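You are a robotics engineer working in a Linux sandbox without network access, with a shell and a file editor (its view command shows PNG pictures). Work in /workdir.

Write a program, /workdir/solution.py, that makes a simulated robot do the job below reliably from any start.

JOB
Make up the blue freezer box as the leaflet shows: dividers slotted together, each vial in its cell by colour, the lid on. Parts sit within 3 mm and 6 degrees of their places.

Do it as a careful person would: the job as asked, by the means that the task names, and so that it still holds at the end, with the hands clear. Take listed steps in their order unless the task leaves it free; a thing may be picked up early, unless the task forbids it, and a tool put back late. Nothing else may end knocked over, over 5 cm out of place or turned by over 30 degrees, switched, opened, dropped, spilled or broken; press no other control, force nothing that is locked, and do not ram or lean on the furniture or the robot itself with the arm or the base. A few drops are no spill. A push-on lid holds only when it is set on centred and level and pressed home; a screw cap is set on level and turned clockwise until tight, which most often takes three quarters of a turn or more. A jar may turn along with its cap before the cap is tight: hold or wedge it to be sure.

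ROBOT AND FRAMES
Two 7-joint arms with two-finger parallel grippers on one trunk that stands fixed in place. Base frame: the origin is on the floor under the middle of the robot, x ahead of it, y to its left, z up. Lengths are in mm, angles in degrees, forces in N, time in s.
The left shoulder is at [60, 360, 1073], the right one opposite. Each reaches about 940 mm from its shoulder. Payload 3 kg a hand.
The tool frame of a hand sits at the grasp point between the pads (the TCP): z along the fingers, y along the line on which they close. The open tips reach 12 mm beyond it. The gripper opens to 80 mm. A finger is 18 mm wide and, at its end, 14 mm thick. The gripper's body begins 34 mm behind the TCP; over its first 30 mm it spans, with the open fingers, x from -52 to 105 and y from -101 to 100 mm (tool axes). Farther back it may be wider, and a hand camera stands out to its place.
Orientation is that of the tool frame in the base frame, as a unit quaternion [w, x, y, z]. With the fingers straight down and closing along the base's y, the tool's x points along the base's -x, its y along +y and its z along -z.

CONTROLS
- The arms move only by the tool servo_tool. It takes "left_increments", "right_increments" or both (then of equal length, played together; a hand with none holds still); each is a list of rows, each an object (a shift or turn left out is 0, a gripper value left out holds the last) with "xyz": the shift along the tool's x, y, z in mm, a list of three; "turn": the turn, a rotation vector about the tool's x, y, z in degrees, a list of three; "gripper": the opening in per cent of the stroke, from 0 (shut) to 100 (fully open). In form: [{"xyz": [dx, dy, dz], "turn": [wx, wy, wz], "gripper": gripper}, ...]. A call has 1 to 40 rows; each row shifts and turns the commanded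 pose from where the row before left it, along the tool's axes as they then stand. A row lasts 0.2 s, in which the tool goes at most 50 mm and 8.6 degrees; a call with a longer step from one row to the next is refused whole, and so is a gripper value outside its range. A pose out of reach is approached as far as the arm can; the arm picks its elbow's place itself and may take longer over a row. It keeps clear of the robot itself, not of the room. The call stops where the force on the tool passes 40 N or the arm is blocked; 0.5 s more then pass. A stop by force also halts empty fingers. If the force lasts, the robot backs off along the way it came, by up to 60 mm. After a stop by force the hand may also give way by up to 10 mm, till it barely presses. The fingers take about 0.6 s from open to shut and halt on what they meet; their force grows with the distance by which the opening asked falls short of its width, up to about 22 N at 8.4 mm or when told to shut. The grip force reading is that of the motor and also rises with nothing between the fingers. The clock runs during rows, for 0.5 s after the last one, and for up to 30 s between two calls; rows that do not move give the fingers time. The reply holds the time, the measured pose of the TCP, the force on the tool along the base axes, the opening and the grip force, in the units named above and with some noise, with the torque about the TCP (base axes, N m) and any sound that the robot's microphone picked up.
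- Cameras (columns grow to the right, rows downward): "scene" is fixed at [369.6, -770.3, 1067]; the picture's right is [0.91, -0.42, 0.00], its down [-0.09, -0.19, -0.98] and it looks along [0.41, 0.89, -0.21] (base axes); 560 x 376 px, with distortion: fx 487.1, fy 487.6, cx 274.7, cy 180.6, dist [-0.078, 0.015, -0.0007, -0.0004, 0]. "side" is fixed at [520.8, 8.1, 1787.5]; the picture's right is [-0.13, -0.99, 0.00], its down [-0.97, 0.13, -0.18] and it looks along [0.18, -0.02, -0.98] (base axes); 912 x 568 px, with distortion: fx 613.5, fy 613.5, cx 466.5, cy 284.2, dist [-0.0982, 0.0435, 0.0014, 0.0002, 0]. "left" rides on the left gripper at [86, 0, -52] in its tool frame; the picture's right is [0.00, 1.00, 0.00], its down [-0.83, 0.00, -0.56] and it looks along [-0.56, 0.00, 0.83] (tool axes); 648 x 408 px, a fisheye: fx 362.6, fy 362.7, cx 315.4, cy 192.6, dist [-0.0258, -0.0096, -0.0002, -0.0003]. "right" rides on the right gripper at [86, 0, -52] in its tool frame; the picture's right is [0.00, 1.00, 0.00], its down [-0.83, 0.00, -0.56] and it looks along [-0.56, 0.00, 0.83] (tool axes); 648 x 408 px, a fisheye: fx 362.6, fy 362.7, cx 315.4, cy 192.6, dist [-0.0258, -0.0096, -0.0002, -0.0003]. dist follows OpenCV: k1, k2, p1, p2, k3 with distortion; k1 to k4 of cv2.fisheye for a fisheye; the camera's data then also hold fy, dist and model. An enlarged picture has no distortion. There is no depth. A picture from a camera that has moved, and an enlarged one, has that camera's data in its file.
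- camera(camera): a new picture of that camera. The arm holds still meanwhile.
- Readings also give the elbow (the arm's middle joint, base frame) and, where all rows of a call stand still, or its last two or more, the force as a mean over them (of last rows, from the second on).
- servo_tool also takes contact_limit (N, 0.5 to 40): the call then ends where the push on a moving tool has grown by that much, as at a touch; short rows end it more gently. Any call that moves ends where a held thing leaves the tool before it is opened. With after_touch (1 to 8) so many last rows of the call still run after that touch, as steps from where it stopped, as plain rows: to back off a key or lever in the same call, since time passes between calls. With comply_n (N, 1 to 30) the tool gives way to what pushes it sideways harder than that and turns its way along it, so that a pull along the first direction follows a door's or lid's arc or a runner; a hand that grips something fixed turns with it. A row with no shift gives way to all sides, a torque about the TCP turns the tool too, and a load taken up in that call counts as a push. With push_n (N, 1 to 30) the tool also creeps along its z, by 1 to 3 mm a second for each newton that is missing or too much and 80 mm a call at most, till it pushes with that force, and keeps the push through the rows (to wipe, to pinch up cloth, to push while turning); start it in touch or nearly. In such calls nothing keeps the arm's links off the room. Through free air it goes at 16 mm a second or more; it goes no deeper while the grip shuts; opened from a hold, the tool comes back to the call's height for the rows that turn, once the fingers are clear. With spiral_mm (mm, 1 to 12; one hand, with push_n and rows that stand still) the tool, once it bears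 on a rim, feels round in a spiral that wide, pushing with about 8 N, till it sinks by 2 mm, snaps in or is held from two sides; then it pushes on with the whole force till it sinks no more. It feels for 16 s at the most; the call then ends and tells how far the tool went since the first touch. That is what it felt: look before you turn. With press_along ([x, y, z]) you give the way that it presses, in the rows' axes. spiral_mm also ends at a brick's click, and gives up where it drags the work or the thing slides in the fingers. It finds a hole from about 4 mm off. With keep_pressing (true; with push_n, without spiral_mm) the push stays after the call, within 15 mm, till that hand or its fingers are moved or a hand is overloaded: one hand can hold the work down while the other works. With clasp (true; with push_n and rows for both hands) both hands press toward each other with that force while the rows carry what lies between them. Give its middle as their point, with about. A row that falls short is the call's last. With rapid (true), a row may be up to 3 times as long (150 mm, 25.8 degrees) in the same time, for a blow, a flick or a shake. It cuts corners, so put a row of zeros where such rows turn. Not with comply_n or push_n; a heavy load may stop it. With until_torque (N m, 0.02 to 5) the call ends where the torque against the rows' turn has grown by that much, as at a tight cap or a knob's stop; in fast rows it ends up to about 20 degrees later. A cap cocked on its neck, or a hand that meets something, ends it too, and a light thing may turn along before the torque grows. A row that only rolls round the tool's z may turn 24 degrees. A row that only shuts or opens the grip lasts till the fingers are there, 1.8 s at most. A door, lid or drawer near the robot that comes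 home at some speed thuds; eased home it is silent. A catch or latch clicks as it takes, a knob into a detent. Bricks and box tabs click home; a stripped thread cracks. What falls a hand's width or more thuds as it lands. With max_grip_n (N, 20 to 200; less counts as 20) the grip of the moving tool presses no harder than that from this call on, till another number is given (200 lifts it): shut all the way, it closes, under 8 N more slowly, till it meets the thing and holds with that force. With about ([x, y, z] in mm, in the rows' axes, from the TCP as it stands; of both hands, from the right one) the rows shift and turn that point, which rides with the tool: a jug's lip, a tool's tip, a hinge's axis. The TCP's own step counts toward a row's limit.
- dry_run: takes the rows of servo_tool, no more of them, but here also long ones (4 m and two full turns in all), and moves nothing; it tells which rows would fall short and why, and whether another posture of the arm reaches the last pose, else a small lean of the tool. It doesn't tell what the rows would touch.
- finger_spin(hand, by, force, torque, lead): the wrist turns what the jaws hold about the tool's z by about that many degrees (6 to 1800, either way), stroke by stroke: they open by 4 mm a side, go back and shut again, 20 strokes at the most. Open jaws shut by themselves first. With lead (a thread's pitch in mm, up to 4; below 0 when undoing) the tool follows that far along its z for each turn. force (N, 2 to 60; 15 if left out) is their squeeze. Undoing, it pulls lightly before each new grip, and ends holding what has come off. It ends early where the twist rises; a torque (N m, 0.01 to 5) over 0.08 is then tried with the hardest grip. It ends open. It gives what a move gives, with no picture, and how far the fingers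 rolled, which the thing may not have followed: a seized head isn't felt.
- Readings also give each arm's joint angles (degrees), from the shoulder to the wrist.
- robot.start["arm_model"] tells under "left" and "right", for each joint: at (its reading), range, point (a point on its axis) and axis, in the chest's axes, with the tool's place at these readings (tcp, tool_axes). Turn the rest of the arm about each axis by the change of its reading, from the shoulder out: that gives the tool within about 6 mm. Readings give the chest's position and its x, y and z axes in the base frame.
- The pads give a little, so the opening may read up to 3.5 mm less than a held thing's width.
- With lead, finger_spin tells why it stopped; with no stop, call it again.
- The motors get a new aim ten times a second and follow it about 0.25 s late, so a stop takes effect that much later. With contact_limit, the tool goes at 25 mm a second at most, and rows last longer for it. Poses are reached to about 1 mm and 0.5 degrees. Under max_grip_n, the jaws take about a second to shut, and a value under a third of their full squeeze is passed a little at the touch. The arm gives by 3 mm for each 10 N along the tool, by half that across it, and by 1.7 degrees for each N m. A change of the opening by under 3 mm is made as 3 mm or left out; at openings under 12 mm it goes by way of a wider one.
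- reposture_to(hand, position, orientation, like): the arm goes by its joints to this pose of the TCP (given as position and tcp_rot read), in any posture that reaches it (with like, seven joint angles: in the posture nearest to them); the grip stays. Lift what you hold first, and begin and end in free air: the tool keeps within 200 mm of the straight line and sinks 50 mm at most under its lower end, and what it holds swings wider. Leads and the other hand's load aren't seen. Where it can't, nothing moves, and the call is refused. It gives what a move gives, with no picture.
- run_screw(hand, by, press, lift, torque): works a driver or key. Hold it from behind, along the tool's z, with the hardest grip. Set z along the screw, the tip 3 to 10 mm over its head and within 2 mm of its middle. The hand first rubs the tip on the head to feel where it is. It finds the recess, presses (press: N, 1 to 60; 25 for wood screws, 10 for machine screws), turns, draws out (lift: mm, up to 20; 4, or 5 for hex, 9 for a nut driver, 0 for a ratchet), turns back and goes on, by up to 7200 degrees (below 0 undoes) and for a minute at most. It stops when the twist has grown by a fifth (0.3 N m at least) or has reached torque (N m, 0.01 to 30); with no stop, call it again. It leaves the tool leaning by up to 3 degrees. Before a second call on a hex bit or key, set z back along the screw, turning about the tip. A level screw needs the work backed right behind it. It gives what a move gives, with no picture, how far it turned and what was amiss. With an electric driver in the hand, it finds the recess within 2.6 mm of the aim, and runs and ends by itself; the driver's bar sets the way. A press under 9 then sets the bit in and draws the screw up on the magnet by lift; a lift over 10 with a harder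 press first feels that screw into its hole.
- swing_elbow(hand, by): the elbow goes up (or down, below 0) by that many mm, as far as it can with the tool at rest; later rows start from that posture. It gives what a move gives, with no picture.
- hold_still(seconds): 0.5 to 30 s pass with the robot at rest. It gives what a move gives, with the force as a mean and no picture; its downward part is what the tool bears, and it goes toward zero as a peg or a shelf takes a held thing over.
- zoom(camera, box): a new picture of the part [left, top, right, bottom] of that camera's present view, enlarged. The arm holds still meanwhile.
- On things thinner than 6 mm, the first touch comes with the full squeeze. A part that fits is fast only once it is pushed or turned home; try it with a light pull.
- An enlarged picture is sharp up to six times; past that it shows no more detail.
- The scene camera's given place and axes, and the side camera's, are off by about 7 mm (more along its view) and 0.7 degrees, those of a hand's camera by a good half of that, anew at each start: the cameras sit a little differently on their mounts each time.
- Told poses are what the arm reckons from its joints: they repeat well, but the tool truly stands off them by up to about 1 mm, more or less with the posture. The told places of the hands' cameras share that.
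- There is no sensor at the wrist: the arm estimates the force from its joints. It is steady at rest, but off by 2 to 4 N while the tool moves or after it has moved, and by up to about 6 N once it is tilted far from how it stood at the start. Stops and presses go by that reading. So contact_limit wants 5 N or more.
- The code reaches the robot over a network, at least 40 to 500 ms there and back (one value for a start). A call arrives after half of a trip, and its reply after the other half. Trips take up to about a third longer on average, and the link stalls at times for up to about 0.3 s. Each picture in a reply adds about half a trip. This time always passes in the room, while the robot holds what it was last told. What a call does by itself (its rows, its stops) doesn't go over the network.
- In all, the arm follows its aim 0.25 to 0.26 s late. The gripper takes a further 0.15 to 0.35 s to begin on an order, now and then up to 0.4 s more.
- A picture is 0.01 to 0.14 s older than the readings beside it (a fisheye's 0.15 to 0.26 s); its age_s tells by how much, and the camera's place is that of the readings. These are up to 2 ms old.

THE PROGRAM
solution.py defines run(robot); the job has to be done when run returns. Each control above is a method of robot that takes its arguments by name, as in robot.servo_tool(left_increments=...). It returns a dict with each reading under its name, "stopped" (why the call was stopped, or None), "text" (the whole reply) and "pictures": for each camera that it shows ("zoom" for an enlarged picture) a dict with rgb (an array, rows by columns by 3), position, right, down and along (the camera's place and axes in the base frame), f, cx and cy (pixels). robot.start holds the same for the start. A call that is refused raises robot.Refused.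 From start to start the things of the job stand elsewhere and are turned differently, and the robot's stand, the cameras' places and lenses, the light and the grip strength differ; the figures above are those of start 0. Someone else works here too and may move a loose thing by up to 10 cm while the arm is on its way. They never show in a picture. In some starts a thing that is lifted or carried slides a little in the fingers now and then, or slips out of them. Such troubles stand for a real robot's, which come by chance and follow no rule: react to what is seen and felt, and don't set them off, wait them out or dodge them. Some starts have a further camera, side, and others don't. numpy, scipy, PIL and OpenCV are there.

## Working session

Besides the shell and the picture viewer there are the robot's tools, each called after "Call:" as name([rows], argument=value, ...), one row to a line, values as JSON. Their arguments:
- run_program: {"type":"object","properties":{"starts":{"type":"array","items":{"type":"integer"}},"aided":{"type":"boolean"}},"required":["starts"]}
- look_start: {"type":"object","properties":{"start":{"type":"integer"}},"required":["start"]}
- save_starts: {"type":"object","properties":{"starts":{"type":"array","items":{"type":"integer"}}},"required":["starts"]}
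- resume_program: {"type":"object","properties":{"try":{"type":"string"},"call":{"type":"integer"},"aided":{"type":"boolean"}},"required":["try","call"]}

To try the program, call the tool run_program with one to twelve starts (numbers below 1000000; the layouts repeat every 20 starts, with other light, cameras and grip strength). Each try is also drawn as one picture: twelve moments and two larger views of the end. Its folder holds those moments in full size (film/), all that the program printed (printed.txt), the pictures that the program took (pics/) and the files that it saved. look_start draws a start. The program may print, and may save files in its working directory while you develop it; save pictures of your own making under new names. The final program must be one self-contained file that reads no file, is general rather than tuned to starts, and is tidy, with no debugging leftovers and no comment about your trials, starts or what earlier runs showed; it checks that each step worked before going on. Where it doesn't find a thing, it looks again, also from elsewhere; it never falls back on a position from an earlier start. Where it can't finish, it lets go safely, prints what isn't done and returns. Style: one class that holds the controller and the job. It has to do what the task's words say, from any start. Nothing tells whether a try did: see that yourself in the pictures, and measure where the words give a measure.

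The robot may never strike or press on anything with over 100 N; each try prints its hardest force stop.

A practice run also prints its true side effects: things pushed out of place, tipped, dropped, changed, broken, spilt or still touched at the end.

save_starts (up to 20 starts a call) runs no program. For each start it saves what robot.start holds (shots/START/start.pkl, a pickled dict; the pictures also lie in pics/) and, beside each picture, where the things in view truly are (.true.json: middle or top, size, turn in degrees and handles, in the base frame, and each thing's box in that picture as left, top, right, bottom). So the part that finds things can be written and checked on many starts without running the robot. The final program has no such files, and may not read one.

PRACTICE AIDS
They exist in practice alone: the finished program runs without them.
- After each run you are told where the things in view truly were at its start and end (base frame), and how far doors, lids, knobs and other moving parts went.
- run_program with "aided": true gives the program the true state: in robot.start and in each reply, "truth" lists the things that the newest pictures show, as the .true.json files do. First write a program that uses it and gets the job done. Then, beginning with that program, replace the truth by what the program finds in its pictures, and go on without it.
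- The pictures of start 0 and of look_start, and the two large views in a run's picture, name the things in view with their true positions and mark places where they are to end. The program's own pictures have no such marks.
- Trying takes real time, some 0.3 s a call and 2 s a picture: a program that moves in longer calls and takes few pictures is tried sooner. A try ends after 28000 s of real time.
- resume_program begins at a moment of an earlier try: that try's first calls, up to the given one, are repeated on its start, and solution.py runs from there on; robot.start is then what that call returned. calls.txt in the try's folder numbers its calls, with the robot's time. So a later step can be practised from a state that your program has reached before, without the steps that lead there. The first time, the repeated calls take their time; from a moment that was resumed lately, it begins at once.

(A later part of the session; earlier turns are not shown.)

```bash
cd /workdir; sed -n 676,1200p src/b_job.py
```

```text
                view.pose = self.box.pose @ inv(seen.pose) @ view.pose
        return views

    # ------------------------------------------------------------ planning

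    def lifted(self, tool):
        return raised(tool, max(0.0, self.bench + TRAVEL_HEIGHT - tool[2, 3]))

    def strain(self, hand, tool):
        """A cost for stretching the arm, tilting the hand and turning its camera away."""
        reach = max(stretch(self.arms[hand], pose) for pose in (tool, self.lifted(tool)))
        turn = yaw_of(tool @ spin(90)) - 90 - self.heading_to(hand, tool[:3, 3])
        return (np.inf if reach > FULL_STRETCH else 0.1 * max(0.0, reach - 680)
                + (lean_of(tool @ FINGERS_DOWN) / 40) ** 2 + abs((turn + 180) % 360 - 180) / 200)

    def can_work_at(self, hand, part, tool, width):
        """Whether the hand and the arm get down to this pose, clear of the parked other arm."""
        if any(self.gap_over(part, raised(tool, lift), width, 0)[1] < self.margin - 0.5
               for lift in (12, 30, 60, 120)):
            return False
        postures = [inverse(self.arms[hand], pose) for pose in (tool, self.lifted(tool))]
        if any(joints is None for joints in postures) or abs(postures[0] - postures[1])[6] > 90:
            return False
        return all(clearance(links_of(balls)[0], self.obstacles(part), self.bench, LINK_RADIUS) > 5
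                   and gap_between(balls, self.parked[OTHER[hand]]) > 25
                   for balls in (arm_balls(self.arms[hand], joints) for joints in postures))

    def gap_over(self, part, tool, width, drop):
        """How far over this pose the hand has to stay, the drop at most, and its room there.

        Fingers that open against something on both sides would wedge and lift it.
        """
        points, obstacles = hand_points(width, width + PLAY), self.obstacles(part)
        for gap in np.arange(0, drop + 1, 1.5):
            room = clearance(moved(raised(tool, gap), points), obstacles, self.bench, enough=6)
            if room >= 1.8 * MARGIN or room < gap - drop:
                break
        return gap, room

    def best_pose(self, hand, part, places, grasp, width, drop=0, limit=np.inf):
        """The cheapest pose of the tool that holds the part at one of these places.

        With it comes the gap by which the hand has to stay above it, the drop at most.
        """
        best = None
        tools = [place @ twin @ grasp for place in places for twin in twins_of(part.kind)]
        for strain, tool in sorted(((self.strain(hand, tool), tool) for tool in tools),
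                                   key=lambda pair: pair[0]):
            if strain >= limit:
                break
            gap, room = self.gap_over(part, tool, width, drop)
            cost = (strain + 0.1 * gap + 0.4 * (6 - room) + 3 * max(0.0, MARGIN - room)
                    + 4 * sum(is_near(tool, pose) for pose in self.misses + self.shunned))
            if (room >= self.margin and cost < limit
                    and self.can_work_at(hand, part, raised(tool, gap), width)):
                best, limit = SimpleNamespace(tool=tool, gap=gap, cost=cost), cost
        return best

    def plan_pick(self, hand, part, start, grasp, limit=np.inf):
        if part.kind == "vial":
            start = along(start[:3, 2], start[:3, 3])
        entry = grasp.pose @ grasp.askew @ frame((0, 0, -3 * grasp.pinch))
        pick = self.best_pose(hand, part, [start], entry, grasp.width, 0, limit - grasp.cost)
        return pick and SimpleNamespace(
            part=part, hand=hand, grasp=grasp, tool=pick.tool, start=pick.tool @ inv(entry),
            cost=grasp.cost + pick.cost, direct=False)

    def plan_move(self, part, start, goals, drop, limit=np.inf):
        """The cheapest hand and grasp that take the part from the start to one of the goals."""
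        best = None
        for grasp, hand in itertools.product(GRASPS[part.kind], HANDS):
            plan = self.plan_pick(hand, part, start, grasp, limit)
            put = plan and self.best_pose(hand, part, goals, grasp.pose, grasp.width, drop,
                                          limit - plan.cost)
            if put:
                best, limit = plan, plan.cost + put.cost
                best.cost, best.put = limit, put
        return best

    def free_places(self, part, stance, lanes=(0, -50, 50, -100, 100, -150, 150)):
        """Places along the front of the bench where the part, turned so, has room."""
        points = moved(stance, surface_points(part.shape.solids, 8))
        foot = np.r_[points.mean(0)[:2], points[:, 2].min()]
        shifts = [self.box.pose[:3, 3] + (x, y, -BOX_FLOOR) - foot
                  for x in (-112, -140) for y in lanes]
        return [frame(shift) @ stance for shift in shifts
                if clearance(points + shift, self.obstacles(part), -np.inf) >= 12]

    def places_aside(self, part):
        return self.free_places(part, level(part.pose), lanes=(-430, -500))

    def stopovers(self, part, goal):
        """Free places from which the part can be taken to the goal."""
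        stances = {"lid": [spin(90)], "vial": [np.eye(4)] + [
            spin(heading) @ frame(turn=(0, 90, 0)) for heading in (180, 135, 225, 90, 270)]}
        found = []
        for stance in stances.get(part.kind, []):
            found += itertools.islice(
                (place for place in self.free_places(part, stance)
                 if self.plan_move(part, place, [goal], HANDLING[part.kind].drop)), 2)
        return found

    def plan_meeting(self, giver, part, held, width, goal):
        """How the other hand can take a held part over: its grasp and both tools' poses.

        A hand that can't set a divider in takes it low, so that it can hand the upper edge back.
        """
        taker, options = OTHER[giver], []
        for grasp in GRASPS[part.kind]:
            if not grasp.pinch and not turn_of(grasp.askew).any():
                put = self.best_pose(taker, part, [goal], grasp.pose, grasp.width,
                                     HANDLING[part.kind].drop)
                cost = grasp.cost + put.cost if put else 40 + grasp.pose[2, 3] / 10
                points = hand_points(grasp.width + PLAY)
                for pose in (twin @ grasp.pose for twin in twins_of(part.kind)):
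                    way = [inv(held) @ pose @ frame((0, 0, -back)) for back in (0, 25, 60)]
                    room = min(outside(moved(step, points), hand_solids(width + PLAY)).min()
                               for step in way)
                    if room > 7 and (put or part.kind in DIVIDERS):
                        options.append((cost, pose, grasp))
        options = sorted(options, key=lambda option: option[0])[:8]
        middle = (self.shoulder("left")[1] + self.shoulder("right")[1]) / 2
        for (back, height), (_, pose, grasp) in itertools.product(MEETING_PLACES, options):
            centre = frame((self.box.pose[0, 3] - back, middle, self.bench + height))
            holds = {giver: held, taker: pose}
            ease = np.min([STANCES[:, :3, :3] @ holds[hand][:3, 2] @ (0.3, -side, -1)
                           for hand, side in zip(HANDS, (1, -1))], 0)
            for stance in STANCES[np.argsort(-ease)[:12]]:
                tools = {hand: centre @ stance @ holds[hand] for hand in HANDS}
                if self.can_meet(tools, taker):
                    return SimpleNamespace(tools=tools, pose=pose, grasp=grasp)
        return None

    def can_meet(self, tools, taker):
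        postures = {hand: self.free_posture(hand, tools[hand]) for hand in HANDS}
        waiting = self.free_posture(taker, tools[taker] @ frame((0, 0, -150)))
        if waiting is None or any(joints is None for joints in postures.values()):
            return False
        balls = [arm_balls(self.arms[hand], postures[hand]) for hand in HANDS]
        return abs(waiting - postures[taker]).max() < 60 and all(
            gap_between(links_of(one), other) > 15 for one, other in zip(balls, balls[::-1]))

    def plan_fetch(self, parts, goal):
        """How to pick one of the parts: for its seat, else for a stopover or the other hand."""
        best = None
        for part in parts:
            best = self.plan_move(part, part.pose, [goal], HANDLING[part.kind].drop,
                                  best.cost if best else np.inf) or best
        if best:
            best.direct = True
            return best
        for part in parts:
            picks = sorted(filter(None, (self.plan_pick(hand, part, part.pose, grasp)
                                         for grasp in GRASPS[part.kind] for hand in HANDS)),
                           key=lambda plan: plan.cost)
            if picks and part.kind not in DIVIDERS:
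                best = self.plan_move(part, part.pose, self.stopovers(part, goal), 0)
            if not best and part.kind != "vial":
                best = next((plan for plan in picks[:12] if self.plan_meeting(
                    plan.hand, part, plan.grasp.pose, plan.grasp.width, goal)), None)
            if best:
                break
        return best

    def drag_shifts(self, part, axis):
        """The shifts along which a part can slide freely, first those that end most in the open.

        A vial would roll away sideways, so it goes only about along its axis.
        """
        body = moved(raised(part.pose, 3), surface_points(part.shape.solids * (1, 0, 1), 5))
        others, ranked = self.obstacles(part), []
        for turn in (-15, 0, 15, 165, 180, 195) if part.kind == "vial" else range(0, 360, 15):
            way = moved(spin(turn), (*axis[:2], 0)) / norm(axis[:2])
            for length in range(10, 190, 10):
                points = body + length * way
                room = clearance(points, others, -np.inf, enough=25)
                if room < -1.2 or points[:, 0].min() < self.box.pose[0, 3] - 180:
                    break
                if length % 30 == 0:
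                    above = clearance(points[::20] + (0, 0, 50), others, -np.inf, enough=100)
                    ranked.append((room + 0.4 * above + 0.1 * length * (1 - way[0]), length * way))
        return [shift for _, shift in sorted(ranked, key=lambda pair: -pair[0])]

    def plan_drag(self, part):
        """How shut fingertips can bear on a part and drag it out to where it can be gripped."""
        lengthwise, radius = (2, CAP_RADIUS) if part.kind == "vial" else (0, DIVIDER_THICKNESS)
        axis, corners = part.pose[:3, lengthwise], moved(part.pose, part.shape.corners)
        points = corners.mean(0) + np.linspace(-axis, axis, 5) * 0.4 * np.ptp(corners @ axis)
        tools = [frame(point, (0, 0, turn)) @ frame(turn=(0, tilt, 0)) @ FINGERS_DOWN
                 @ frame((0, 0, -14 - radius)) for tilt in range(-45, 46, 15)
                 for point in points for turn in range(0, 360, 15)]

        def is_free(hand, tool):
            return self.strain(hand, tool) < np.inf and self.gap_over(part, tool, 0, 0)[1] > 1

        holds = [hold for hold in itertools.product(HANDS, tools) if is_free(*hold)]
        for shift in self.drag_shifts(part, axis):
            lead = corners.mean(0) + 20 * shift / norm(shift)
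            for hand, tool in sorted(holds, key=lambda hold: norm(hold[1][:3, 3] - lead)
                                     + 20 * self.strain(*hold)):
                path = [frame(step) @ tool for step in np.linspace(shift, 0 * shift, 9)]
                if (all(is_free(hand, pose) for pose in path)
                        and all(self.can_work_at(hand, part, pose, 0) for pose in path[::8])):
                    return SimpleNamespace(part=part, hand=hand, tool=tool, shift=shift)
        return None

    # ------------------------------------------------------------ handling parts

    def grip(self, hand, part, pose, grasp, back):
        """Brings the open fingers round the part from that direction, and shuts them on it."""
        tool = part.pose @ pose @ grasp.askew
        self.move(hand, frame(20 * back) @ tool)
        if not grasp.pinch:
            self.servo(hand, tool, step=2.5, contact_limit=10)
        elif (self.servo(hand, frame(-3 * back) @ tool, step=2.5, contact_limit=6)
              and self.miss(hand, tool) < 8):
            # The hand gives way after a touch, but the tips have to be down beside the divider.
            self.servo(hand, frame(-back) @ tool, step=2.5)
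        if (self.tool(hand) - tool)[:3, 3] @ back < 3 + grasp.pinch:
            asked, give = (grasp.width - 5, 2.5) if grasp.pinch else (0, 4.5)
            self.set_fingers(hand, asked)
            if max(1, grasp.width - give) < self.opening(hand) < grasp.width + 2.5:
                self.loads[hand] = SimpleNamespace(
                    part=part, grasp=inv(part.pose) @ self.tool(hand) if grasp.pinch else pose,
                    width=grasp.width, least=(asked + self.opening(hand)) / 2, troubles=0)
                return True
            self.set_fingers(hand, grasp.width + PLAY)
        self.move(hand, frame(50 * back) @ self.aims[hand], step=10)
        return False

    def pick(self, plan):
        """Looks at the part once more from just above it, grips it and lifts it.

        Later plans shun a pose from which the hand did not get to see the part.
        """
        hand, part, grasp = plan.hand, plan.part, plan.grasp
        self.shunned.append(plan.tool)
        part.pose = plan.start
        above = raised(plan.tool, max(45.0, self.bench + 120 - plan.tool[2, 3]))
        self.make_room(hand, [plan.tool, above])
        self.rise(hand)
        self.set_fingers(hand, grasp.width + PLAY)
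        self.travel(hand, above)
        up, closing = np.abs(part.pose[2, :3]), plan.tool[:3, 1]
        back = (0, 0, 1) - closing[2] * closing
        back /= norm(back)
        if not self.shows([self.look_at_part(hand, part)], part, np.r_[3 - 2.5 * up, 1 + 2 * up]):
            self.forget(part)
            raise RuntimeError(f"the {name_of(part)} is not where it was")
        self.shunned.pop()
        if not self.grip(hand, part, grasp.pose, grasp, back):
            self.misses.append(plan.tool)
            self.forget(part)
            raise RuntimeError(f"the fingers did not get hold of the {name_of(part)}")
        self.move(hand, frame(30 * back) @ self.aims[hand], step=6)

    def drag(self, plan):
        """Drags the part under the shut fingertips. Where it ends has to be looked at."""
        hand, part, tool = plan.hand, plan.part, plan.tool
        self.make_room(hand, [tool, frame(plan.shift) @ tool])
        self.rise(hand)
        self.set_fingers(hand, 0)
        self.travel(hand, raised(tool, 20))
        self.servo(hand, raised(tool, -8), step=2.5, contact_limit=6)
        self.misses.append(tool)
        self.press(hand, 9, plan.shift)
        part.pose = frame(0.8 * plan.shift) @ part.pose
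        self.forget(part)
        self.lift(hand, tool[2, 3] + 30, step=8)

    def release(self, hand):
        self.set_fingers(hand, self.loads.pop(hand).width + PLAY + 0.5)

    def measure_load(self, hand, views, slack):
        """Finds how the part hangs in the fingers: the pads leave it free only in their plane."""
        load = self.loads[hand]
        across = np.abs(load.grasp[:3, 1])
        sway = 0.05 if load.width == DIVIDER_THICKNESS else 1.5
        for free in (slack, 25):
            load.part.pose = self.tool(hand) @ inv(load.grasp)
            spread = np.r_[free - (free - 2.5) * across, sway + free * across]
            if load.part.kind == "vial":
                spread[5] = 0.01
            if fit(views, load.part, self.things, spread) > HANDLING[load.part.kind].shows:
                load.grasp = inv(load.part.pose) @ self.tool(hand)
                return
        raise RuntimeError(f"the {name_of(load.part)} does not show in the fingers")

    def hand_over(self, giver, meeting):
        """Passes the part to the other hand, which takes it at another place."""
        taker, load = OTHER[giver], self.loads[giver]
        self.park(taker)
        self.set_fingers(taker, meeting.grasp.width + PLAY)
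        self.travel(giver, meeting.tools[giver])
        self.swing(taker, meeting.tools[taker] @ frame((0, 0, -150)), make_way=False)
        for away, slack in ((90, 8), (55, 4)):
            self.move(taker, load.part.pose @ meeting.pose @ frame((0, 0, -away)))
            self.measure_load(giver, [self.look_at_part(hand, load.part) for hand in HANDS], slack)
        taken = self.grip(taker, load.part, meeting.pose, meeting.grasp, -self.aims[taker][:3, 2])
        if taken and giver in self.loads:
            self.release(giver)
        free = giver if taken else taker
        self.move(free, self.aims[free] @ frame((0, 0, -30)), step=8)
        self.move(free, self.aims[free] @ frame((0, 0, -70)))
        self.park(free, make_way=False)

    def set_down(self, hand, places=()):
        """Puts the held part down at one of these places, else on the bench as it hangs."""
        load = self.loads[hand]
        anywhere = [place for turn in (0, 45, 90, -45)
                    for place in self.free_places(load.part, spin(turn) @ load.part.pose)]
        put = (self.best_pose(hand, load.part, places, load.grasp, load.width, 4.5)
               or self.best_pose(hand, load.part, anywhere, load.grasp, load.width, 30))
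        if put is None:
            raise RuntimeError(f"there is no place to put the {name_of(load.part)} down")
        self.make_room(hand, [put.tool])
        self.travel(hand, raised(put.tool, 45))
        self.servo(hand, raised(put.tool, put.gap - 1), step=3, contact_limit=7)
        self.release(hand)
        load.part.pose = put.tool @ inv(load.grasp)
        self.move(hand, raised(self.aims[hand], 40), step=8)

    def watch_from(self, hand, tools):
        """Brings the free hand to where it sees the box, clear of the other one at these poses.

        It looks across the fingers of the first of them, and stays where it is if that will do.
        """
        side, worker = 1 if hand == "right" else -1, OTHER[hand]
        target, closing = moved(self.box.pose, (0, 0, 50)), tools[0][:3, 1]
        postures = [inverse(self.arms[worker], pose)
                    for tool in tools for pose in (tool, self.lifted(tool))]
        postures += [self.joints(worker)] if worker in self.loads else []
        busy = [self.balls(worker, joints) for joints in postures if joints is not None]
        options = [aiming(target, distance, side * heading, slant) for distance in (330, 390, 460)
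                   for slant in (63, 52) for heading in (50, 35, 65, 20, 80, 5, -10, 95)]
        for tool in sorted(options, key=lambda tool: (norm(np.cross(tool[:3, 1], closing)) < 0.5,
                                                      self.miss(hand, tool) > 12)):
            joints = self.free_posture(hand, tool)
            if joints is not None and all(gap_between(self.balls(hand, joints), other) > self.berth
                                          for other in busy):
                if self.miss(hand, tool) > 12:
                    self.clear_fingers(hand)
                    self.travel(hand, tool)
                return True
        return False

    def jiggle(self, hand):
        """Bears lightly on a part that sticks, twists and shifts it, and tells whether it sinks."""
        start, centre = self.tool(hand), level(self.loads[hand].part.pose)
        for x, y, twist in JIGGLES:
            goal = centre @ frame((x, y, -2.5), (0, 0, twist)) @ inv(centre) @ start
            if self.follow(hand, [goal, goal]):
                break
            if (start - self.tool(hand))[2, 3] > 1.6:
                return True
        return False

    def lower(self, hand, tool, gap, limit):
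        """Lowers the tool to its pose, taking out what the arm strays to the side at each entry.

        It ends the gap above that pose, or at a touch, and tells whether the part is well in.
        """
        handling, bias = HANDLING[self.loads[hand].part.kind], np.zeros(3)
        heights = [entry + over for entry in handling.entries for over in (6, 3.5, 1)]

        def is_in():
            return (self.tool(hand) - tool)[2, 3] < max(gap + 2.5, handling.guided)

        for height in heights + [gap + 4, gap]:
            goal = frame(bias) @ raised(tool, height)
            if self.servo(hand, goal, step=2.5, contact_limit=limit):
                if (is_in() or not self.jiggle(hand)
                        or self.servo(hand, goal, step=2.5, contact_limit=limit)):
                    break
            bias[:2] += 0.6 * (tool - self.tool(hand))[:2, 3]
        return is_in()

    def line_up(self, hand, seat, height, slack):
        """Holds the part that high over its seat, as both cameras see it."""
        load = self.loads[hand]
        for _ in range(3):
            tool = raised(self.box.pose @ seat, height) @ load.grasp
            if self.miss(hand, tool) > 10:
                if self.servo(hand, tool, step=5, contact_limit=12):
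                    self.rise(hand)
                    self.doubt(middle_of(self.box))
                    raise RuntimeError(f"something is in the way of the {name_of(load.part)}")
            self.move(hand, tool)
            self.measure_load(hand, self.look_at_box(35 + height / 2), slack)
            off = inv(raised(self.box.pose @ seat, height)) @ load.part.pose
            if norm(off[:3, 3]) < 3 and norm(turn_of(off)) < 2.5:
                break

    def placing(self, hand, goal):
        load = self.loads[hand]
        return self.best_pose(hand, load.part, [goal], load.grasp, load.width,
                              HANDLING[load.part.kind].drop)

    def set_in(self, hand, put):
        """Lines the part up over its seat by sight, lowers it in, lets go and looks at it."""
        load = self.loads[hand]
        part, handling = load.part, HANDLING[load.part.kind]
        seat = inv(self.box.pose) @ put.tool @ inv(load.grasp)
        above = raised(put.tool, handling.hover)
        self.make_room(hand, [put.tool])
        self.travel(hand, above)
        if not self.watch_from(OTHER[hand], [put.tool]):
            raise RuntimeError(f"the {OTHER[hand]} hand finds no place to watch from")
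        if self.miss(hand, above) > 10:
            self.swing(hand, self.overhead(hand, above), make_way=False)
        self.line_up(hand, seat, handling.hover, 8)
        for limit, aside in ((10, 0), (13, 0.7), (13, -0.7), (16, 0)):
            self.line_up(hand, seat, handling.entries[0] + 9, 6)
            tool = self.box.pose @ seat @ frame((0, aside, 0)) @ load.grasp
            gap, room = self.gap_over(part, tool, load.width, handling.drop)
            if room < -1:
                raise RuntimeError(f"the {name_of(part)} has slid too far in the fingers")
            if self.lower(hand, tool, gap, limit):
                break
            self.lift(hand, tool[2, 3] + handling.entries[0] + 9, step=6)
        else:
            self.doubt(middle_of(self.box))
            raise RuntimeError(f"the {name_of(part)} sticks above its seat")
        if part.kind == "lid":
            self.press(hand, 25)
        self.release(hand)
        part.pose = self.box.pose @ seat
        self.lift(hand, tool[2, 3] + handling.hover, step=12)
        if not self.shows(self.look_at_box(45), part, (2, 2, 8, 3, 4, 2)):
            self.forget(part)

    # ------------------------------------------------------------ the whole job

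    def fetch(self, parts, goal):
        """Picks one of the parts, by preference one that has fallen on the box.

        A part that the fingers have missed twice is first dragged into the open, if it can be.
        """
        for part in parts:
            if self.misses_at(part) % 3 == 2 and (plan := self.plan_drag(part)):
                return self.drag(plan)
        fallen = [part for part in parts if distances(middle_of(part)[None], self.box) < 35]
        for choice, margin in itertools.product((fallen, parts), (MARGIN, TIGHT_MARGIN)):
            self.margin = margin
            plan = self.plan_fetch(choice, goal)
            self.margin = MARGIN
            if plan:
                if plan.direct:
                    self.watch_from(OTHER[plan.hand], [plan.put.tool, plan.tool])
                return self.pick(plan)
        return self.uncover(parts[0])

    def uncover(self, part):
        """Makes way to a part that can't be gripped: takes the lid away, or drags the part out."""
        for lid in without(self.loose(SEATS[-1]), part):
            plan = self.plan_move(lid, lid.pose, self.places_aside(lid), 0)
            if plan and distances(middle_of(part)[None], lid) < 100:
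                return self.pick(plan)
        plan = self.plan_drag(part)
        if plan:
            return self.drag(plan)
        self.forget(part)
        raise RuntimeError(f"there is no way to get at the {name_of(part)}")

    def advance(self, seat):
        """Takes the next step toward filling the seat."""
        goal = self.box.pose @ seat.pose
        if self.doubts:
            return self.inspect(self.doubts.pop())
        for hand, load in self.loads.items():
            if name_of(load.part) != name_of(seat):
                return self.set_down(hand, self.places_aside(load.part))
            put = load.troubles < 3 and self.placing(hand, goal)
            if put:
                return self.set_in(hand, put)
            meeting = (load.troubles < 3 and load.part.kind != "vial"
                       and self.plan_meeting(hand, load.part, load.grasp, load.width, goal))
            if meeting:
                return self.hand_over(hand, meeting)
            return self.set_down(hand, self.stopovers(load.part, goal))
        if not self.loose(seat):
            return self.search(seat)
        return self.fetch(self.loose(seat), goal)

    def attempt(self, step, *arguments):
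        """Takes a step, and tells whether it went without trouble."""
        try:
            step(*arguments)
        except (RuntimeError, self.robot.Refused) as trouble:
            print(f"Trying again: {trouble}.")
            return False
        return True

    def assemble(self):
        if not any(self.attempt(self.survey) for _ in range(3)):
            raise LookupError("the bench could not be surveyed")
        steps = collections.Counter()
        while seats := self.open_seats():
            steps[id(seats[0])] += 1
            if steps[id(seats[0])] > STEPS_PER_SEAT:
                raise LookupError(f"the {name_of(seats[0])} would not go in")
            if not self.attempt(self.advance, seats[0]):
                for load in self.loads.values():
                    load.troubles += 1

    def withdraw(self, hand):
        """Puts down what the hand still holds, and takes it clear of the work."""
        if hand in self.loads:
            self.set_down(hand)
        self.park(hand)

    def run(self):
        try:
            self.assemble()
        except LookupError as trouble:
            print(f"Giving up: {trouble}.")
        for hand in sorted(HANDS, key=lambda side: side not in self.loads):
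            if not any(self.attempt(self.withdraw, hand) for _ in range(3)):
                print(f"The {hand} hand could not be taken clear.")
        left = [name_of(seat) for seat in self.open_seats()]
        print(f"Not in place: {', '.join(left)}." if left else "The freezer box is made up.")


def run(robot):
    FreezerBoxJob(robot).run()
```

```bash
cd /workdir; ls runs | tail -20; tail -120 runs/042_start538/printed.txt | cut -c1-200
```

```text
038_start408
038_start409
038_start410
038_start411
039_start503
039_start505
039_start510
039_start512
039_start514
039_start515
039_start516
039_start518
040_start503
041_start503
042_start523
042_start528
042_start531
042_start534
042_start538
042_start543
INJECT long divider
Trying again: the long divider slipped from the fingers.
Giving up: the long divider would not go in.
Not in place: long divider, short divider, short divider, short divider, short divider, red vial, purple vial, green vial, yellow vial, yellow vial, purple vial, red vial, lid.
real 1791 cpu 391 sim 1219.2
```

```bash
cd /workdir; sed -n 125,676p src/b_job.py
```

```text
    # ------------------------------------------------------------ motion

    def command(self, control, **arguments):
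        """Makes one call that gives readings, and tells why it stopped, if it did."""
        self.readings = getattr(self.robot, control)(**arguments)
        self.at_rest = control == "hold_still"
        stopped = self.readings["stopped"]
        if stopped and self.loads:
            self.readings = self.robot.hold_still(seconds=0.7)
        elif "meet the other arm" in self.readings["text"]:
            self.berth = min(self.berth + 15, 95)
        for hand, load in list(self.loads.items()):
            load.part.pose = self.tool(hand) @ inv(load.grasp)
            if self.opening(hand) < load.least:
                del self.loads[hand]
                self.aims[hand] = self.tool(hand)
                if not self.loads:
                    self.forget(load.part)
                    raise RuntimeError(f"the {name_of(load.part)} slipped from the fingers")
        return stopped

    def miss(self, hand, goal):
        return norm(self.tool(hand)[:3, 3] - goal[:3, 3])

    def follow(self, hand, path, **limits):
        """Takes the tool through the poses, one in each row, and tells why it stopped short."""
        for first in range(0, len(path), 40):
            poses = [self.aims[hand]] + path[first:first + 40]
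            rows = [{"xyz": step[:3, 3].tolist(), "turn": turn_of(step).tolist()}
                    for step in (inv(a) @ b for a, b in zip(poses, poses[1:]))]
            stopped = self.command("servo_tool", **{f"{hand}_increments": rows}, **limits)
            if stopped or self.miss(hand, poses[-1]) > 4:
                self.aims[hand] = self.tool(hand)
                return stopped
            self.aims[hand] = poses[-1]
        return None

    def servo(self, hand, goal, step, **limits):
        """Moves the tool straight toward the goal, in rows of that many mm."""
        way = inv(self.aims[hand]) @ goal
        count = 1 + int(max(norm(way[:3, 3]) / step, norm(turn_of(way)) / 6))
        return self.follow(hand, [self.aims[hand] @ share_of(way, (row + 1) / count)
                                  for row in range(count)], **limits)

    def move(self, hand, goal, step=20.0):
        """Moves the tool straight to the goal through free air."""
        for _ in range(2):
            if norm(goal - self.aims[hand]) > 0.01 and self.servo(hand, goal, step):
                raise RuntimeError(f"the {hand} hand was stopped on its way")
        if self.miss(hand, goal) > 4:
            raise RuntimeError(f"the {hand} hand fell short")

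    def glide(self, hand, goal, joints):
        """Takes the hand gently along the way that evenly turning joints give."""
        arm, start = self.arms[hand], self.joints(hand)
        error = inv(forward(arm, start)[0]) @ self.aims[hand]

        def path(count):
            return [forward(arm, start + share * (joints - start))[0] @ share_of(error, 1 - share)
                    for share in np.linspace(0, 1, count + 1)]

        rough = path(10)
        pace = max(max(norm(step[:3, 3]) / 20, norm(turn_of(step)) / 6)
                   for step in (inv(a) @ b for a, b in zip(rough, rough[1:])))
        if self.follow(hand, path(1 + int(10 * pace))[1:-1] + [goal]):
            raise RuntimeError(f"the {hand} hand was stopped on its way")
        self.move(hand, goal)
        self.restore_elbow(hand, joints)

    def restore_elbow(self, hand, joints):
        """Swings the elbow back up to the planned posture, from which rows let it stray."""
        arm = self.arms[hand]
        way = forward(arm, joints)[1][3] - forward(arm, self.joints(hand))[1][3]
        if norm(way) > 70 and way[2] > 10:
            with contextlib.suppress(self.robot.Refused):
                self.command("swing_elbow", hand=hand, by=float(way[2]))

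    def take_posture(self, hand, goal, joints):
        if hand in self.loads:
            return self.glide(hand, goal, joints)
        x, y, z, w = Rotation.from_matrix(goal[:3, :3]).as_quat().tolist()
        try:
            stopped = self.command("reposture_to", hand=hand, orientation=[w, x, y, z],
                                   position=(goal[:3, 3] - self.offsets[hand]).tolist(),
                                   like=joints.tolist())
        except self.robot.Refused:
            return self.glide(hand, goal, joints)
        self.aims[hand] = self.tool(hand) if stopped else goal
        if stopped:
            raise RuntimeError(f"the {hand} hand was stopped on its way")

    def press(self, hand, force, shift=(0, 0, 0)):
        """Bears straight down with that force, while the tool goes along the shift."""
        axes, count = self.tool(hand)[:3, :3], 8 + int(norm(shift) / 7)
        rows = [{}] * 4 + [{"xyz": (shift @ axes / count).tolist()}] * count
        self.command("servo_tool", **{f"{hand}_increments": rows}, push_n=force,
                     press_along=(-axes[2]).tolist())
        self.aims[hand] = self.tool(hand)

    def set_fingers(self, hand, opening):
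        row = {"gripper": float(np.clip(100 * opening / STROKE, 0, 100))}
        for _ in range(2):
            if not self.command("servo_tool", **{f"{hand}_increments": [row, {}]}):
                break
            self.aims[hand] = self.tool(hand)

    def clear_fingers(self, hand):
        """Opens an empty hand wide, out of its camera's way."""
        if self.opening(hand) < STROKE - 5:
            self.rise(hand)
            self.set_fingers(hand, STROKE)

    def lift(self, hand, height, step):
        """Takes the tool straight up to that height."""
        self.move(hand, raised(self.aims[hand], height - self.aims[hand][2, 3]), step)

    def overhead(self, hand, pose):
        load = self.loads.get(hand)
        height = HANDLING[load.part.kind].carry if load else TRAVEL_HEIGHT
        return raised(pose, max(0.0, self.bench + height - pose[2, 3]))

    def rise(self, hand):
        above = self.overhead(hand, self.aims[hand])
        if self.miss(hand, above) > 20:
            self.move(hand, above, step=20 if hand in self.loads else 35)

    def rest_pose(self, hand):
        """Where the hand is out of the way. With a load it stays low and well over the bench."""
        x, y, _ = self.shoulder(hand)
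        if hand in self.loads:
            here = self.aims[hand]
            for turn, ahead in itertools.product((0, 40, -40), (-30, -100)):
                place = self.box.pose[:3, 3] + (ahead, math.copysign(390, y), 0)
                pose = self.overhead(hand, frame(place, (0, 0, turn)) @ frame(-here[:3, 3]) @ here)
                if self.free_posture(hand, pose) is not None:
                    return pose
        return frame((x + 370, 1.15 * y, self.bench + 330)) @ FINGERS_DOWN

    def balls(self, hand, joints):
        centres, radii = arm_balls(self.arms[hand], joints)
        if hand in self.loads:
            load = self.loads[hand]
            part = forward(self.arms[hand], joints)[0] @ inv(load.grasp)
            centres = np.vstack([centres, moved(part, load.part.shape.corners)])
            radii = np.r_[radii, np.full(8, 5.0)]
        return centres, radii

    def way_through(self, hand, route):
        """The arm's way through these poses, with evenly turning joints; or None.

        It tells the least room to the things, and whether it crowds the other arm.
        """
        postures = [inverse(self.arms[hand], pose) for pose in route]
        if any(joints is None for joints in postures):
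            return None
        swept = [self.balls(hand, joints)
                 for start, end in zip([self.joints(hand)] + postures, postures)
                 for joints in np.linspace(start, end, 4 + int(np.abs(end - start).max() / 6))]
        other = self.balls(OTHER[hand], self.joints(OTHER[hand]))
        gaps = [gap_between(balls, other) for balls in swept]
        return SimpleNamespace(
            legs=list(zip(route, postures)), crowds=min(gaps) < min(25, gaps[0] - 2),
            room=min(clearance(centres, self.obstacles(), self.bench, radii, enough=20)
                     for centres, radii in swept[1:]))

    def swing(self, hand, goal, make_way=True):
        """Takes the hand by its joints to a pose in free air, round what is in the way."""
        here, stays = self.aims[hand], OTHER[hand] in self.loads or not make_way
        routes = ([goal], [raised(here, 50), raised(goal, 50), goal],
                  [raised(here, 110), raised(goal, 110), goal], [self.rest_pose(hand), goal])
        ways = []
        for way in filter(None, (self.way_through(hand, route) for route in routes)):
            ways += [way] if way.room >= 5 else []
            if way.room >= 20 and not (stays and way.crowds):
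                break
        if not ways:
            if here[2, 3] < self.bench + 350:
                self.move(hand, raised(here, 60))
            raise RuntimeError(f"the {hand} hand has no free way")
        way = min(ways, key=lambda way: (stays and way.crowds, -way.room))
        if way.crowds and make_way:
            self.park(OTHER[hand], make_way=False)
        for pose, joints in way.legs:
            self.take_posture(hand, pose, joints)

    def travel(self, hand, goal):
        """Goes up, over and down to the goal."""
        self.rise(hand)
        self.swing(hand, self.overhead(hand, goal))
        self.move(hand, goal)

    def make_room(self, hand, tools):
        """Parks the other arm if it is in the way of these poses."""
        other = self.balls(OTHER[hand], self.joints(OTHER[hand]))
        postures = [inverse(self.arms[hand], tool) for tool in tools]
        if any(joints is not None and gap_between(self.balls(hand, joints), other) < 20
               for joints in postures):
            self.park(OTHER[hand])

    def park(self, hand, make_way=True):
        if norm(self.aims[hand] - self.rest_pose(hand)) > 5:
            self.rise(hand)
            self.swing(hand, self.rest_pose(hand), make_way)

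    # ------------------------------------------------------------ looking

    def look(self, hand, centre=None, radius=None):
        """A picture from the hand's camera: all of it, or enlarged round a point."""
        if not self.at_rest:
            self.command("hold_still", seconds=0.5)
        camera = self.tool(hand) @ CAMERA
        if radius is None:
            picture = self.robot.camera(camera=hand)["pictures"][hand]
        else:
            lens = self.lenses[hand]
            lens.pose = camera @ self.mounts[hand]
            half = max(40.0, lens.focal[0] * math.atan(radius / norm(centre - camera[:3, 3])))
            half = np.minimum(half, lens.size / 2 - 1)
            middle = project(lens, centre).clip(half, lens.size - 1 - half)
            window = np.r_[middle - half, middle + half].astype(int).tolist()
            picture = self.robot.zoom(camera=hand, box=window)["pictures"]["zoom"]
        view = make_view(picture)
        view.camera, view.told = camera, frame(self.offsets[hand]) @ view.told
        view.pose = remounted(view, self.mounts[hand])
        view.hands = [(self.tool(side), hand_solids(self.opening(side))) for side in HANDS]
        return view

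    def look_at_part(self, hand, part):
        return self.look(hand, middle_of(part), 30 + norm(part.shape.corners[0]))

    def free_posture(self, hand, tool):
        """Joint angles for a pose in free air, or None."""
        if stretch(self.arms[hand], tool) > FULL_STRETCH - 8:
            return None
        joints = inverse(self.arms[hand], tool)
        if joints is not None:
            centres, radii = arm_balls(self.arms[hand], joints)
            if clearance(centres, self.obstacles(), self.bench, radii, enough=30) >= 25:
                return joints
        return None

    def vantages(self, hand, target, distance, slants, turn, count, rolls=(0,)):
        """Poses from which the hand sees the target from sides as different as may be."""
        headings = self.heading_to(hand, target) + np.linspace(-turn, turn, 9)
        options = [tool for tool in (aiming(target, distance, *angles)
                                     for angles in itertools.product(headings, slants, rolls))
                   if tool[2, 3] > self.bench + TRAVEL_HEIGHT - 20
                   and self.free_posture(hand, tool) is not None]
        chosen = options[:1]
        while len(chosen) < min(count, len(options)):
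            chosen.append(max(options, key=lambda tool: min(
                norm((tool - other)[:3, :3] * [[1], [1], [2]]) for other in chosen)))
        return sorted(chosen, key=lambda tool: inverse(self.arms[hand], tool)[6])

    def look_round(self, target, distance=330, radius=None):
        """Pictures of a place from several sides, by the nearer free hand."""
        hand = min(HANDS, key=lambda side: (side in self.loads, norm(target - self.shoulder(side))))
        self.clear_fingers(hand)
        views = []
        for tool in self.vantages(hand, target, distance, (15, 28, 42), 70, 4):
            self.travel(hand, tool)
            views.append(self.look(hand, target, radius))
        return views

    def overview(self, target, slant):
        """A wide picture of a place from each hand."""
        for hand, side in zip(HANDS, (1, -1)):
            self.clear_fingers(hand)
            self.travel(hand, aiming(target + (0, 90 * side, 0), 540, -20 * side, slant))
        return [self.look(hand) for hand in HANDS]

    # ------------------------------------------------------------ finding things

    def best_fit(self, views, kind, guesses, spread, least, colour=None):
        """The best fit from these guesses, or None if none shows well enough."""
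        others = [item for item in self.things if item.kind != kind or kind in PARTS]
        items = [thing(kind, pose, colour) for pose in guesses]
        return max((item for item in items if fit(views, item, others, spread) > least),
                   key=lambda item: item.share, default=None)

    def shows(self, views, part, spread):
        """Fits a part to the views anew, and tells whether it is there."""
        if part.kind == "vial":
            spread = np.r_[spread[:5], 0.01]
        return (fit(views, part, self.things, spread) > HANDLING[part.kind].shows
                and (part.colour is None or tinted(views, part, without(self.things, part))))

    def covered(self, views, item):
        """Whether two of the views take in the thing from near by."""
        point = middle_of(item)[None]
        others = without(self.things, item) if item.kind in PARTS else []
        return sum(inside(view, project(view, point))[0] and not hidden(view, point, others)[0]
                   and norm(point - view.pose[:3, 3]) < 450 for view in views) >= 2

    def is_printed(self, point):
        """Whether a point lies on the leaflet or behind it."""
        places = [moved(inv(leaflet.pose), point) for leaflet in self.of_kind("leaflet")]
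        return any(abs(x) < 230 and z < (14 if point[2] > self.bench + 20 else -12)
                   for x, _, z in places)

    def find_box(self, views):
        guesses = [frame(spot.point - (0, 0, 20), (0, 0, long_way(spot) % 180 - 180))
                   for spot in distinct(spots(views, "blue", (5000, 18000), 16))
                   if abs(spot.point[2] - self.bench) < 200 and not self.is_printed(spot.point)]
        return self.best_fit(views, "box", guesses, (20, 20, 20, 0.5, 0.5, 12), 0.3)

    def sight_box(self, hand):
        """Views of the box from all round, each with the box's pose as it shows there."""
        sightings, centre = [], middle_of(self.box)
        for tool in self.vantages(hand, centre, 270, (8, 30, 52), 100, 6, (-25, 25)):
            self.travel(hand, tool)
            view, seen = self.look(hand, centre, 92), thing("box", self.box.pose)
            fit([view], seen, [], (22, 22, 16, 1.5, 1.5, 5))
            if fit([view], seen, [], (3, 3, 3, 1.5, 1.5, 1)) > 0.65:
                sightings.append((view, seen.pose))
        if len(sightings) < 3:
            raise RuntimeError(f"the {hand} camera does not show the box well")
        return sightings

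    def calibrate(self):
        """Finds how the cameras truly sit on the hands, from pictures of the box."""
        self.box.pose, self.mounts, offsets = calibration(
            {hand: self.sight_box(hand) for hand in HANDS}, self.box.pose)
        self.bench = self.box.pose[2, 3] - BOX_FLOOR
        for hand in HANDS:
            self.offsets[hand] += offsets[hand]
            self.aims[hand] = frame(offsets[hand]) @ self.aims[hand]

    def find_leaflet(self, views):
        standing = frame((*self.box.pose[:2, 3] + (225, 0), self.bench + 134), (0, 0, -90))
        guesses = face_guesses(views, (210, 148.5), whiteness, standing @ frame(turn=(61, 0, 0)),
                               (130, 300, 0, 50, 0, 0), 1)
        return self.best_fit(views, "leaflet", guesses, (15, 8, 15, 3, 3, 2), 0.5)

    def find_board(self, views, kind, place):
        start = frame((*place[:2], self.bench + BOARD_TOP), (0, 0, -90))
        guesses = face_guesses(views, SHAPES[kind].solids[0, 1, :2], warmth, start,
                               (160, 170, 0, 70, 0, 0), 3)
        return self.best_fit(views, kind, [raised(pose, -BOARD_TOP) for pose in guesses],
                             (12, 12, 0.3, 0.1, 0.1, 6), 0.45)

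    def find_layout(self):
        """Finds the box and the leaflet, looking from elsewhere while one is missing."""
        ahead = (self.shoulder("left") + self.shoulder("right"))[:2] / 2 + (640, 30)
        for shift in np.array([(0, 0), (100, 0), (0, 150), (0, -180), (-100, 0)]):
            self.box = self.find_box(self.overview(np.r_[ahead + shift, self.bench], 38))
            if self.box:
                self.things, self.bench = [self.box], self.box.pose[2, 3] - BOX_FLOOR
                views = self.overview(self.box.pose[:3, 3] + np.r_[(130, 0) - shift / 3, 40], 45)
                leaflet = self.find_leaflet(views)
                if leaflet:
                    self.things.append(leaflet)
                    return views
        raise LookupError("the box and the leaflet are not both to be seen")

    def survey_board(self, kind, side):
        """Finds a board on that side of the box, and takes stock of the parts there."""
        for x, y in ((-30, 235), (-30, 400), (-140, 235), (60, 235)):
            place = self.box.pose[:3, 3] + (x, side * y, 10)
            views = self.look_round(place)
            board = self.find_board(views, kind, place)
            if board:
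                self.things.append(board)
                return self.take_stock(views, place)
        raise LookupError(f"the {kind} is not to be seen")

    def survey(self):
        """Finds the things, calibrates both cameras on the box and takes stock of the parts."""
        views = self.find_layout()
        self.calibrate()
        for hand, view in zip(HANDS, views):
            view.pose = remounted(view, self.mounts[hand])
        fit(views, self.of_kind("leaflet")[0], self.things, (10, 8, 10, 3, 3, 2))
        self.survey_board("divider board", 1)
        self.survey_board("vial board", -1)

    def has_room(self, part, slack=2):
        """Whether a part would be over the bench and outside of the known things."""
        points = moved(part.pose, surface_points(part.shape.solids * (1, 0, 1), 8))
        return points[:, 2].min() > self.bench - 2 - slack and all(
            (distances(points, other) < 4).mean() < 0.4 if other.kind in PARTS
            else (distances(points, other) < -slack).mean() < 0.2 for other in self.things)

    def cuts_through(self, divider):
        points = moved(divider.pose, surface_points(divider.shape.solids * (1, 0, 1), 2))
        return sum((distances(points, other) < -0.6).sum() for other in self.of_kind(*DIVIDERS)) > 7

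    def holders(self, kind):
        """The poses of this kind of divider in those holders that are vacant."""
        return [pose for board in self.of_kind("divider board") for name, x, y in HOLDERS
                if name == kind
                and self.has_room(thing(kind, pose := board.pose @ frame((x, y, BOARD_TOP))))]

    def find_held_dividers(self, views):
        """Finds the dividers that stand in the board's holders."""
        new = [thing(kind, pose) for kind in DIVIDERS for pose in self.holders(kind)]
        new = [item for item in new if self.covered(views, item)]
        self.things += new
        for divider in new:
            share = fit(views, divider, self.things, (3, 2.5, 0.5, 3, 0.5, 1.5))
            if share < (0.45 if gleam(views, divider) > 1.5 else 0.65):
                self.things = without(self.things, divider)

    def find_stray_divider(self, views, kind, place):
        """Finds a divider that has left its holder, however it stands, leans or lies."""
        half = SHAPES[kind].solids[0, 1, 0], DIVIDER_HEIGHT / 2
        faces = [face for roll, sway in ((0, 70), (90, 20)) for face in face_guesses(
            views, half, brightness, frame((*place[:2], self.bench + 30), (roll, 0, 0)),
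            (130, 130, 30, 90, 35, sway), 8)]
        guesses = [face @ frame(turn=(flip, 0, 0)) @ frame((0, 0, -half[1]))
                   for face in faces for flip in (90, -90)]
        edges = face_guesses(views, (half[0], 6), glint, frame((*place[:2], self.bench + 50)),
                             (130, 130, 25, 90, 20, 0), 12)
        guesses += [edge @ hanging for edge in edges
                    for hanging in (frame((0, 0, -DIVIDER_HEIGHT)), frame(turn=(180, 0, 0)))]
        homes = self.holders(kind) + [self.box.pose @ s.pose for s in SEATS if s.kind == kind]
        guesses += [pose @ frame((x, 0, z)) for x in (-10, 0, 10) for z in (2, 12)
                    for pose in homes if norm((pose[:3, 3] - place)[:2]) < 130]
        best, least = None, 0.74
        for item in (thing(kind, pose) for pose in guesses):
            if self.has_room(item, slack=4.5) and self.covered(views, item):
                fit(views, item, self.things, (5, 4, 5, 10, 5, 5))
                seen = sum(len(visible_edges(view, item, self.things)) for view in views)
                rank = item.share + 0.03 * (seen / len(item.shape.edges)
                                            - min(self.misses_at(item), 2))
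                if rank > least and self.has_room(item) and not self.cuts_through(item):
                    best, least = item, rank
        self.things += [best] if best else []

    def fit_vial(self, views, cap):
        """The vial that a cap belongs to, whether it stands, leans or lies; or None."""
        middle = middle_of(cap)
        leaning = [frame(middle, (0, 0, heading)) @ frame(turn=(0, lean, 0))
                   @ frame(-cap.shape.middle)
                   for lean in (90, 70, 50, 25) for heading in range(0, 360, 30)]
        standing = [cap.pose] if middle[2] - self.bench > 45 else []
        guesses = standing + [pose for pose in leaning if self.has_room(thing("vial", pose), 4)]
        vial = (self.best_fit(views, "vial", standing, (3, 3, 3, 4, 4, 0.01), 0.55, cap.colour)
                or self.best_fit(views, "vial", guesses, (3, 3, 3, 18, 18, 0.01),
                                 HANDLING["vial"].shows, cap.colour))
        if vial and vial.colour == "yellow" and is_reversed(views, vial, self.things):
            return None
        return vial

    def find_vials(self, views):
        caps = [thing("vial", frame(spot.point - SHAPES["vial"].middle), colour)
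                for colour in sorted(set(PATTERN.values()))
                for spot in distinct(spots(views, colour, (90, 520), 4))
                if 0 < spot.point[2] - self.bench < 115 and not self.is_printed(spot.point)
                and all(norm(spot.point - middle_of(vial)) > 12 for vial in self.of_kind("vial"))]
        caps = [cap for cap in caps if self.covered(views, cap)]
        known, found = self.things, []
        for cap in sorted(caps, key=lambda item: -item.pose[2, 3]):
            caps = [other for other in without(caps, cap) if other.pose[2, 3] > self.bench - 10]
            self.things = known + found + caps
            found += filter(None, [self.fit_vial(views, cap)])
        self.things = known
        for vial in sorted(found, key=lambda item: -item.share):
            if all(distances(middle_of(vial)[None], other) > 0 for other in self.of_kind("vial")):
                self.things.append(vial)

    def fit_lid(self, views, handle):
        """The lid under a handle, level or tilted; or None.

        The fewer views agree on the handle, the better the lid has to fit.
        """
        guesses = [frame(handle.point, (0, 0, long_way(handle))) @ frame(turn=(roll, pitch, 0))
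                   @ frame(-SHAPES["lid"].middle)
                   for roll in (0, -22, 22) for pitch in (0, -20, 20, -40, 40)]
        least = 0.8 - 0.1 * handle.rank
        return (self.best_fit(views, "lid", guesses[:1], (6, 4, 4, 1, 1, 10), least, "blue")
                or self.best_fit(views, "lid", guesses, (6, 4, 4, 12, 12, 10), least + 0.2, "blue"))

    def find_lid(self, views):
        known, self.things = self.things, without(self.things, *self.of_kind("lid"))
        lids = (self.fit_lid(views, spot) for spot in distinct(spots(views, "blue", (330, 1200), 5))
                if 45 < spot.point[2] - self.bench < 150 and not self.is_printed(spot.point))
        lid = next((lid for lid in lids if lid and self.covered(views, lid)), None)
        self.things = self.things + [lid] if lid else known

    def find_tumbled_lid(self, views, place):
        """Finds the lid on its side or on its back, where its handle shows pale through it."""
        handles = face_guesses(views, (21.6, 5.6), lambda rgb: -warmth(rgb),
                               frame((*place[:2], self.bench + 35)), (130, 130, 30, 90, 15, 0), 6)
        guesses = [handle @ frame(turn=(roll, 0, 0)) @ frame((0, 0, -LID_HEIGHT - 3))
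                   for handle in handles for roll in (180, 155, 205, 90, -90)]
        guesses = [pose for pose in guesses if self.has_room(thing("lid", pose), 8)]
        lid = self.best_fit(views, "lid", guesses, (6, 6, 6, 12, 12, 10), 0.5, "blue")
        self.things += [lid] if lid and self.covered(views, lid) else []

    def follow_box(self, views, elsewhere=()):
        """Finds the box anew, with its contents: where it was, or at a pose elsewhere."""
        seen = self.best_fit(views, "box", [self.box.pose, *elsewhere],
                             (4, 4, 0.3, 0.05, 0.05, 2.5), 0.4)
        if seen:
            self.shift_box(seen.pose)

    def take_stock(self, views, place):
        """Brings what is known of the things up to date with these views of a place."""
        if self.covered(views, self.box):
            self.follow_box(views, [
                raised(box.pose, rise) for box in filter(None, [self.find_box(views)])
                if abs(rise := (self.box.pose - box.pose)[2, 3]) < 8])
        for board in self.of_kind("divider board", "vial board"):
            if self.covered(views, board):
                kind, pose = board.kind, board.pose
                board.pose = (self.best_fit(views, kind, [pose], (6, 6, 0.3, 0.1, 0.1, 3), 0.45)
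                              or self.find_board(views, kind, pose[:3, 3]) or board).pose
        for part in self.obstacles(*self.seated()):
            if (part.kind in PARTS and self.covered(views, part)
                    and not self.shows(views, part, (4, 4, 2, 2, 2, 3))):
                self.things = without(self.things, part)
        if any(map(self.is_missing, DIVIDERS)):
            self.find_held_dividers(views)
        for kind in filter(self.is_missing, DIVIDERS):
            self.find_stray_divider(views, kind, place)
        self.find_vials(views)
        if self.is_missing("lid") or self.loose(SEATS[-1]):
            self.find_lid(views)
        if self.is_missing("lid") and len(self.open_seats()) == 1:
            self.find_tumbled_lid(views, place)

    def inspect(self, place):
        self.take_stock(self.look_round(place), place)

    def search(self, seat):
        """Looks round for a part: first where it belongs, then all over the bench."""
        places = [middle_of(item) for item in self.of_kind(
            "divider board" if seat.kind in DIVIDERS else "vial board", "box")]
        places += [np.r_[self.box.pose[:2, 3] + (x, y), self.bench + 25]
                   for x in (-130, 60) for y in (0, -220, 220, -440, 440)]
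        for place in places:
            self.inspect(place)
            if self.loose(seat) or self.is_filled(seat):
                return
        raise LookupError(f"no {name_of(seat)} is to be seen")

    def look_at_box(self, height):
        """A close picture from each hand, shifted so that both show the box in the same place."""
        centre = moved(self.box.pose, (0, 0, height))
        views, before = [self.look(hand, centre, 88) for hand in HANDS], self.box.pose
        self.follow_box(views)
        sightings = [self.best_fit([view], "box", [before, self.box.pose],
                                   (2, 2, 1.5, 0.12, 0.12, 0.25), 0.35) for view in views]
        under_lid = any(distances(centre[None], lid)[0] < 20 for lid in self.of_kind("lid"))
        if not any(seen and seen.share > (0.45 if under_lid else 0.6) for seen in sightings):
            self.doubt(centre)
            raise RuntimeError("the box is not where it was")
        for view, seen in zip(views, sightings):
            if seen:
                view.pose = self.box.pose @ inv(seen.pose) @ view.pose
```

```bash
cd /workdir; ls runs/042_start538 | head; grep -n "push_n" runs/042_start538/calls.txt | cut -c1-260 | head -30; for d in runs/03[0-9]_* runs/04*; do n=$(grep -c "push_n.\{0,4\}9" $d/calls.txt 2>/dev/null); [ "$n" != "0" ] && echo $d $n $(grep -h "made up\|Not in place" $d/printed.txt | cut -c1-50); done; cat dev/inject.py | head -70
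```

```text
calls.txt
end.pkl
film
film.png
log.txt
pics
printed.txt
record.pkl
solution.py
stock101.pkl


_INJECT = {"kinds": ("long divider", "short divider", "vial", "lid"), "chance": {"long divider": 0.35, "short divider": 0.5, "vial": 0.15, "lid": 0.4}}


def _main(job):
    inner = job.robot
    seed = int(job.robot.start["pictures"]["scene"]["rgb"].sum()) % 100000
    rng = np.random.default_rng(seed)
    state = SimpleNamespace(load=None, left=None, done=set())

    class Slipping:
        start, Refused = inner.start, inner.Refused

        def __getattr__(self, name):
            def call(**arguments):
                if name == "servo_tool" and len(job.loads) == 1 and "contact_limit" not in arguments and "push_n" not in arguments:
                    (hand, load), = job.loads.items()
                    rows = arguments.get(hand + "_increments")
                    if state.load is not load:
                        state.load, state.left = load, None
                        key = id(job.open_seats()[0])
                        if key not in state.done and rng.random() < _INJECT["chance"][load.part.kind]:
                            state.left = int(rng.integers(7, 22))
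                        state.done.add(key)
                    if rows and "xyz" in rows[0] and state.left is not None:
                        if state.left < len(rows):
                            k, state.left = state.left, None
                            rows = [dict(r) for r in rows[:k + 3]]
                            rows[k]["gripper"] = min(100, (load.width + 6) / 0.8)
                            inner.servo_tool(**{hand + "_increments": rows})
                            reply = dict(inner.servo_tool(**{hand + "_increments": [{"gripper": 0}, {}]}))
                            reply["stopped"] = "injected slip"
                            print("INJECT", load.part.kind)
                            return reply
                        state.left -= len(rows)
                return getattr(inner, name)(**arguments)
            return call

    job.robot = Slipping()
    job.run()
```

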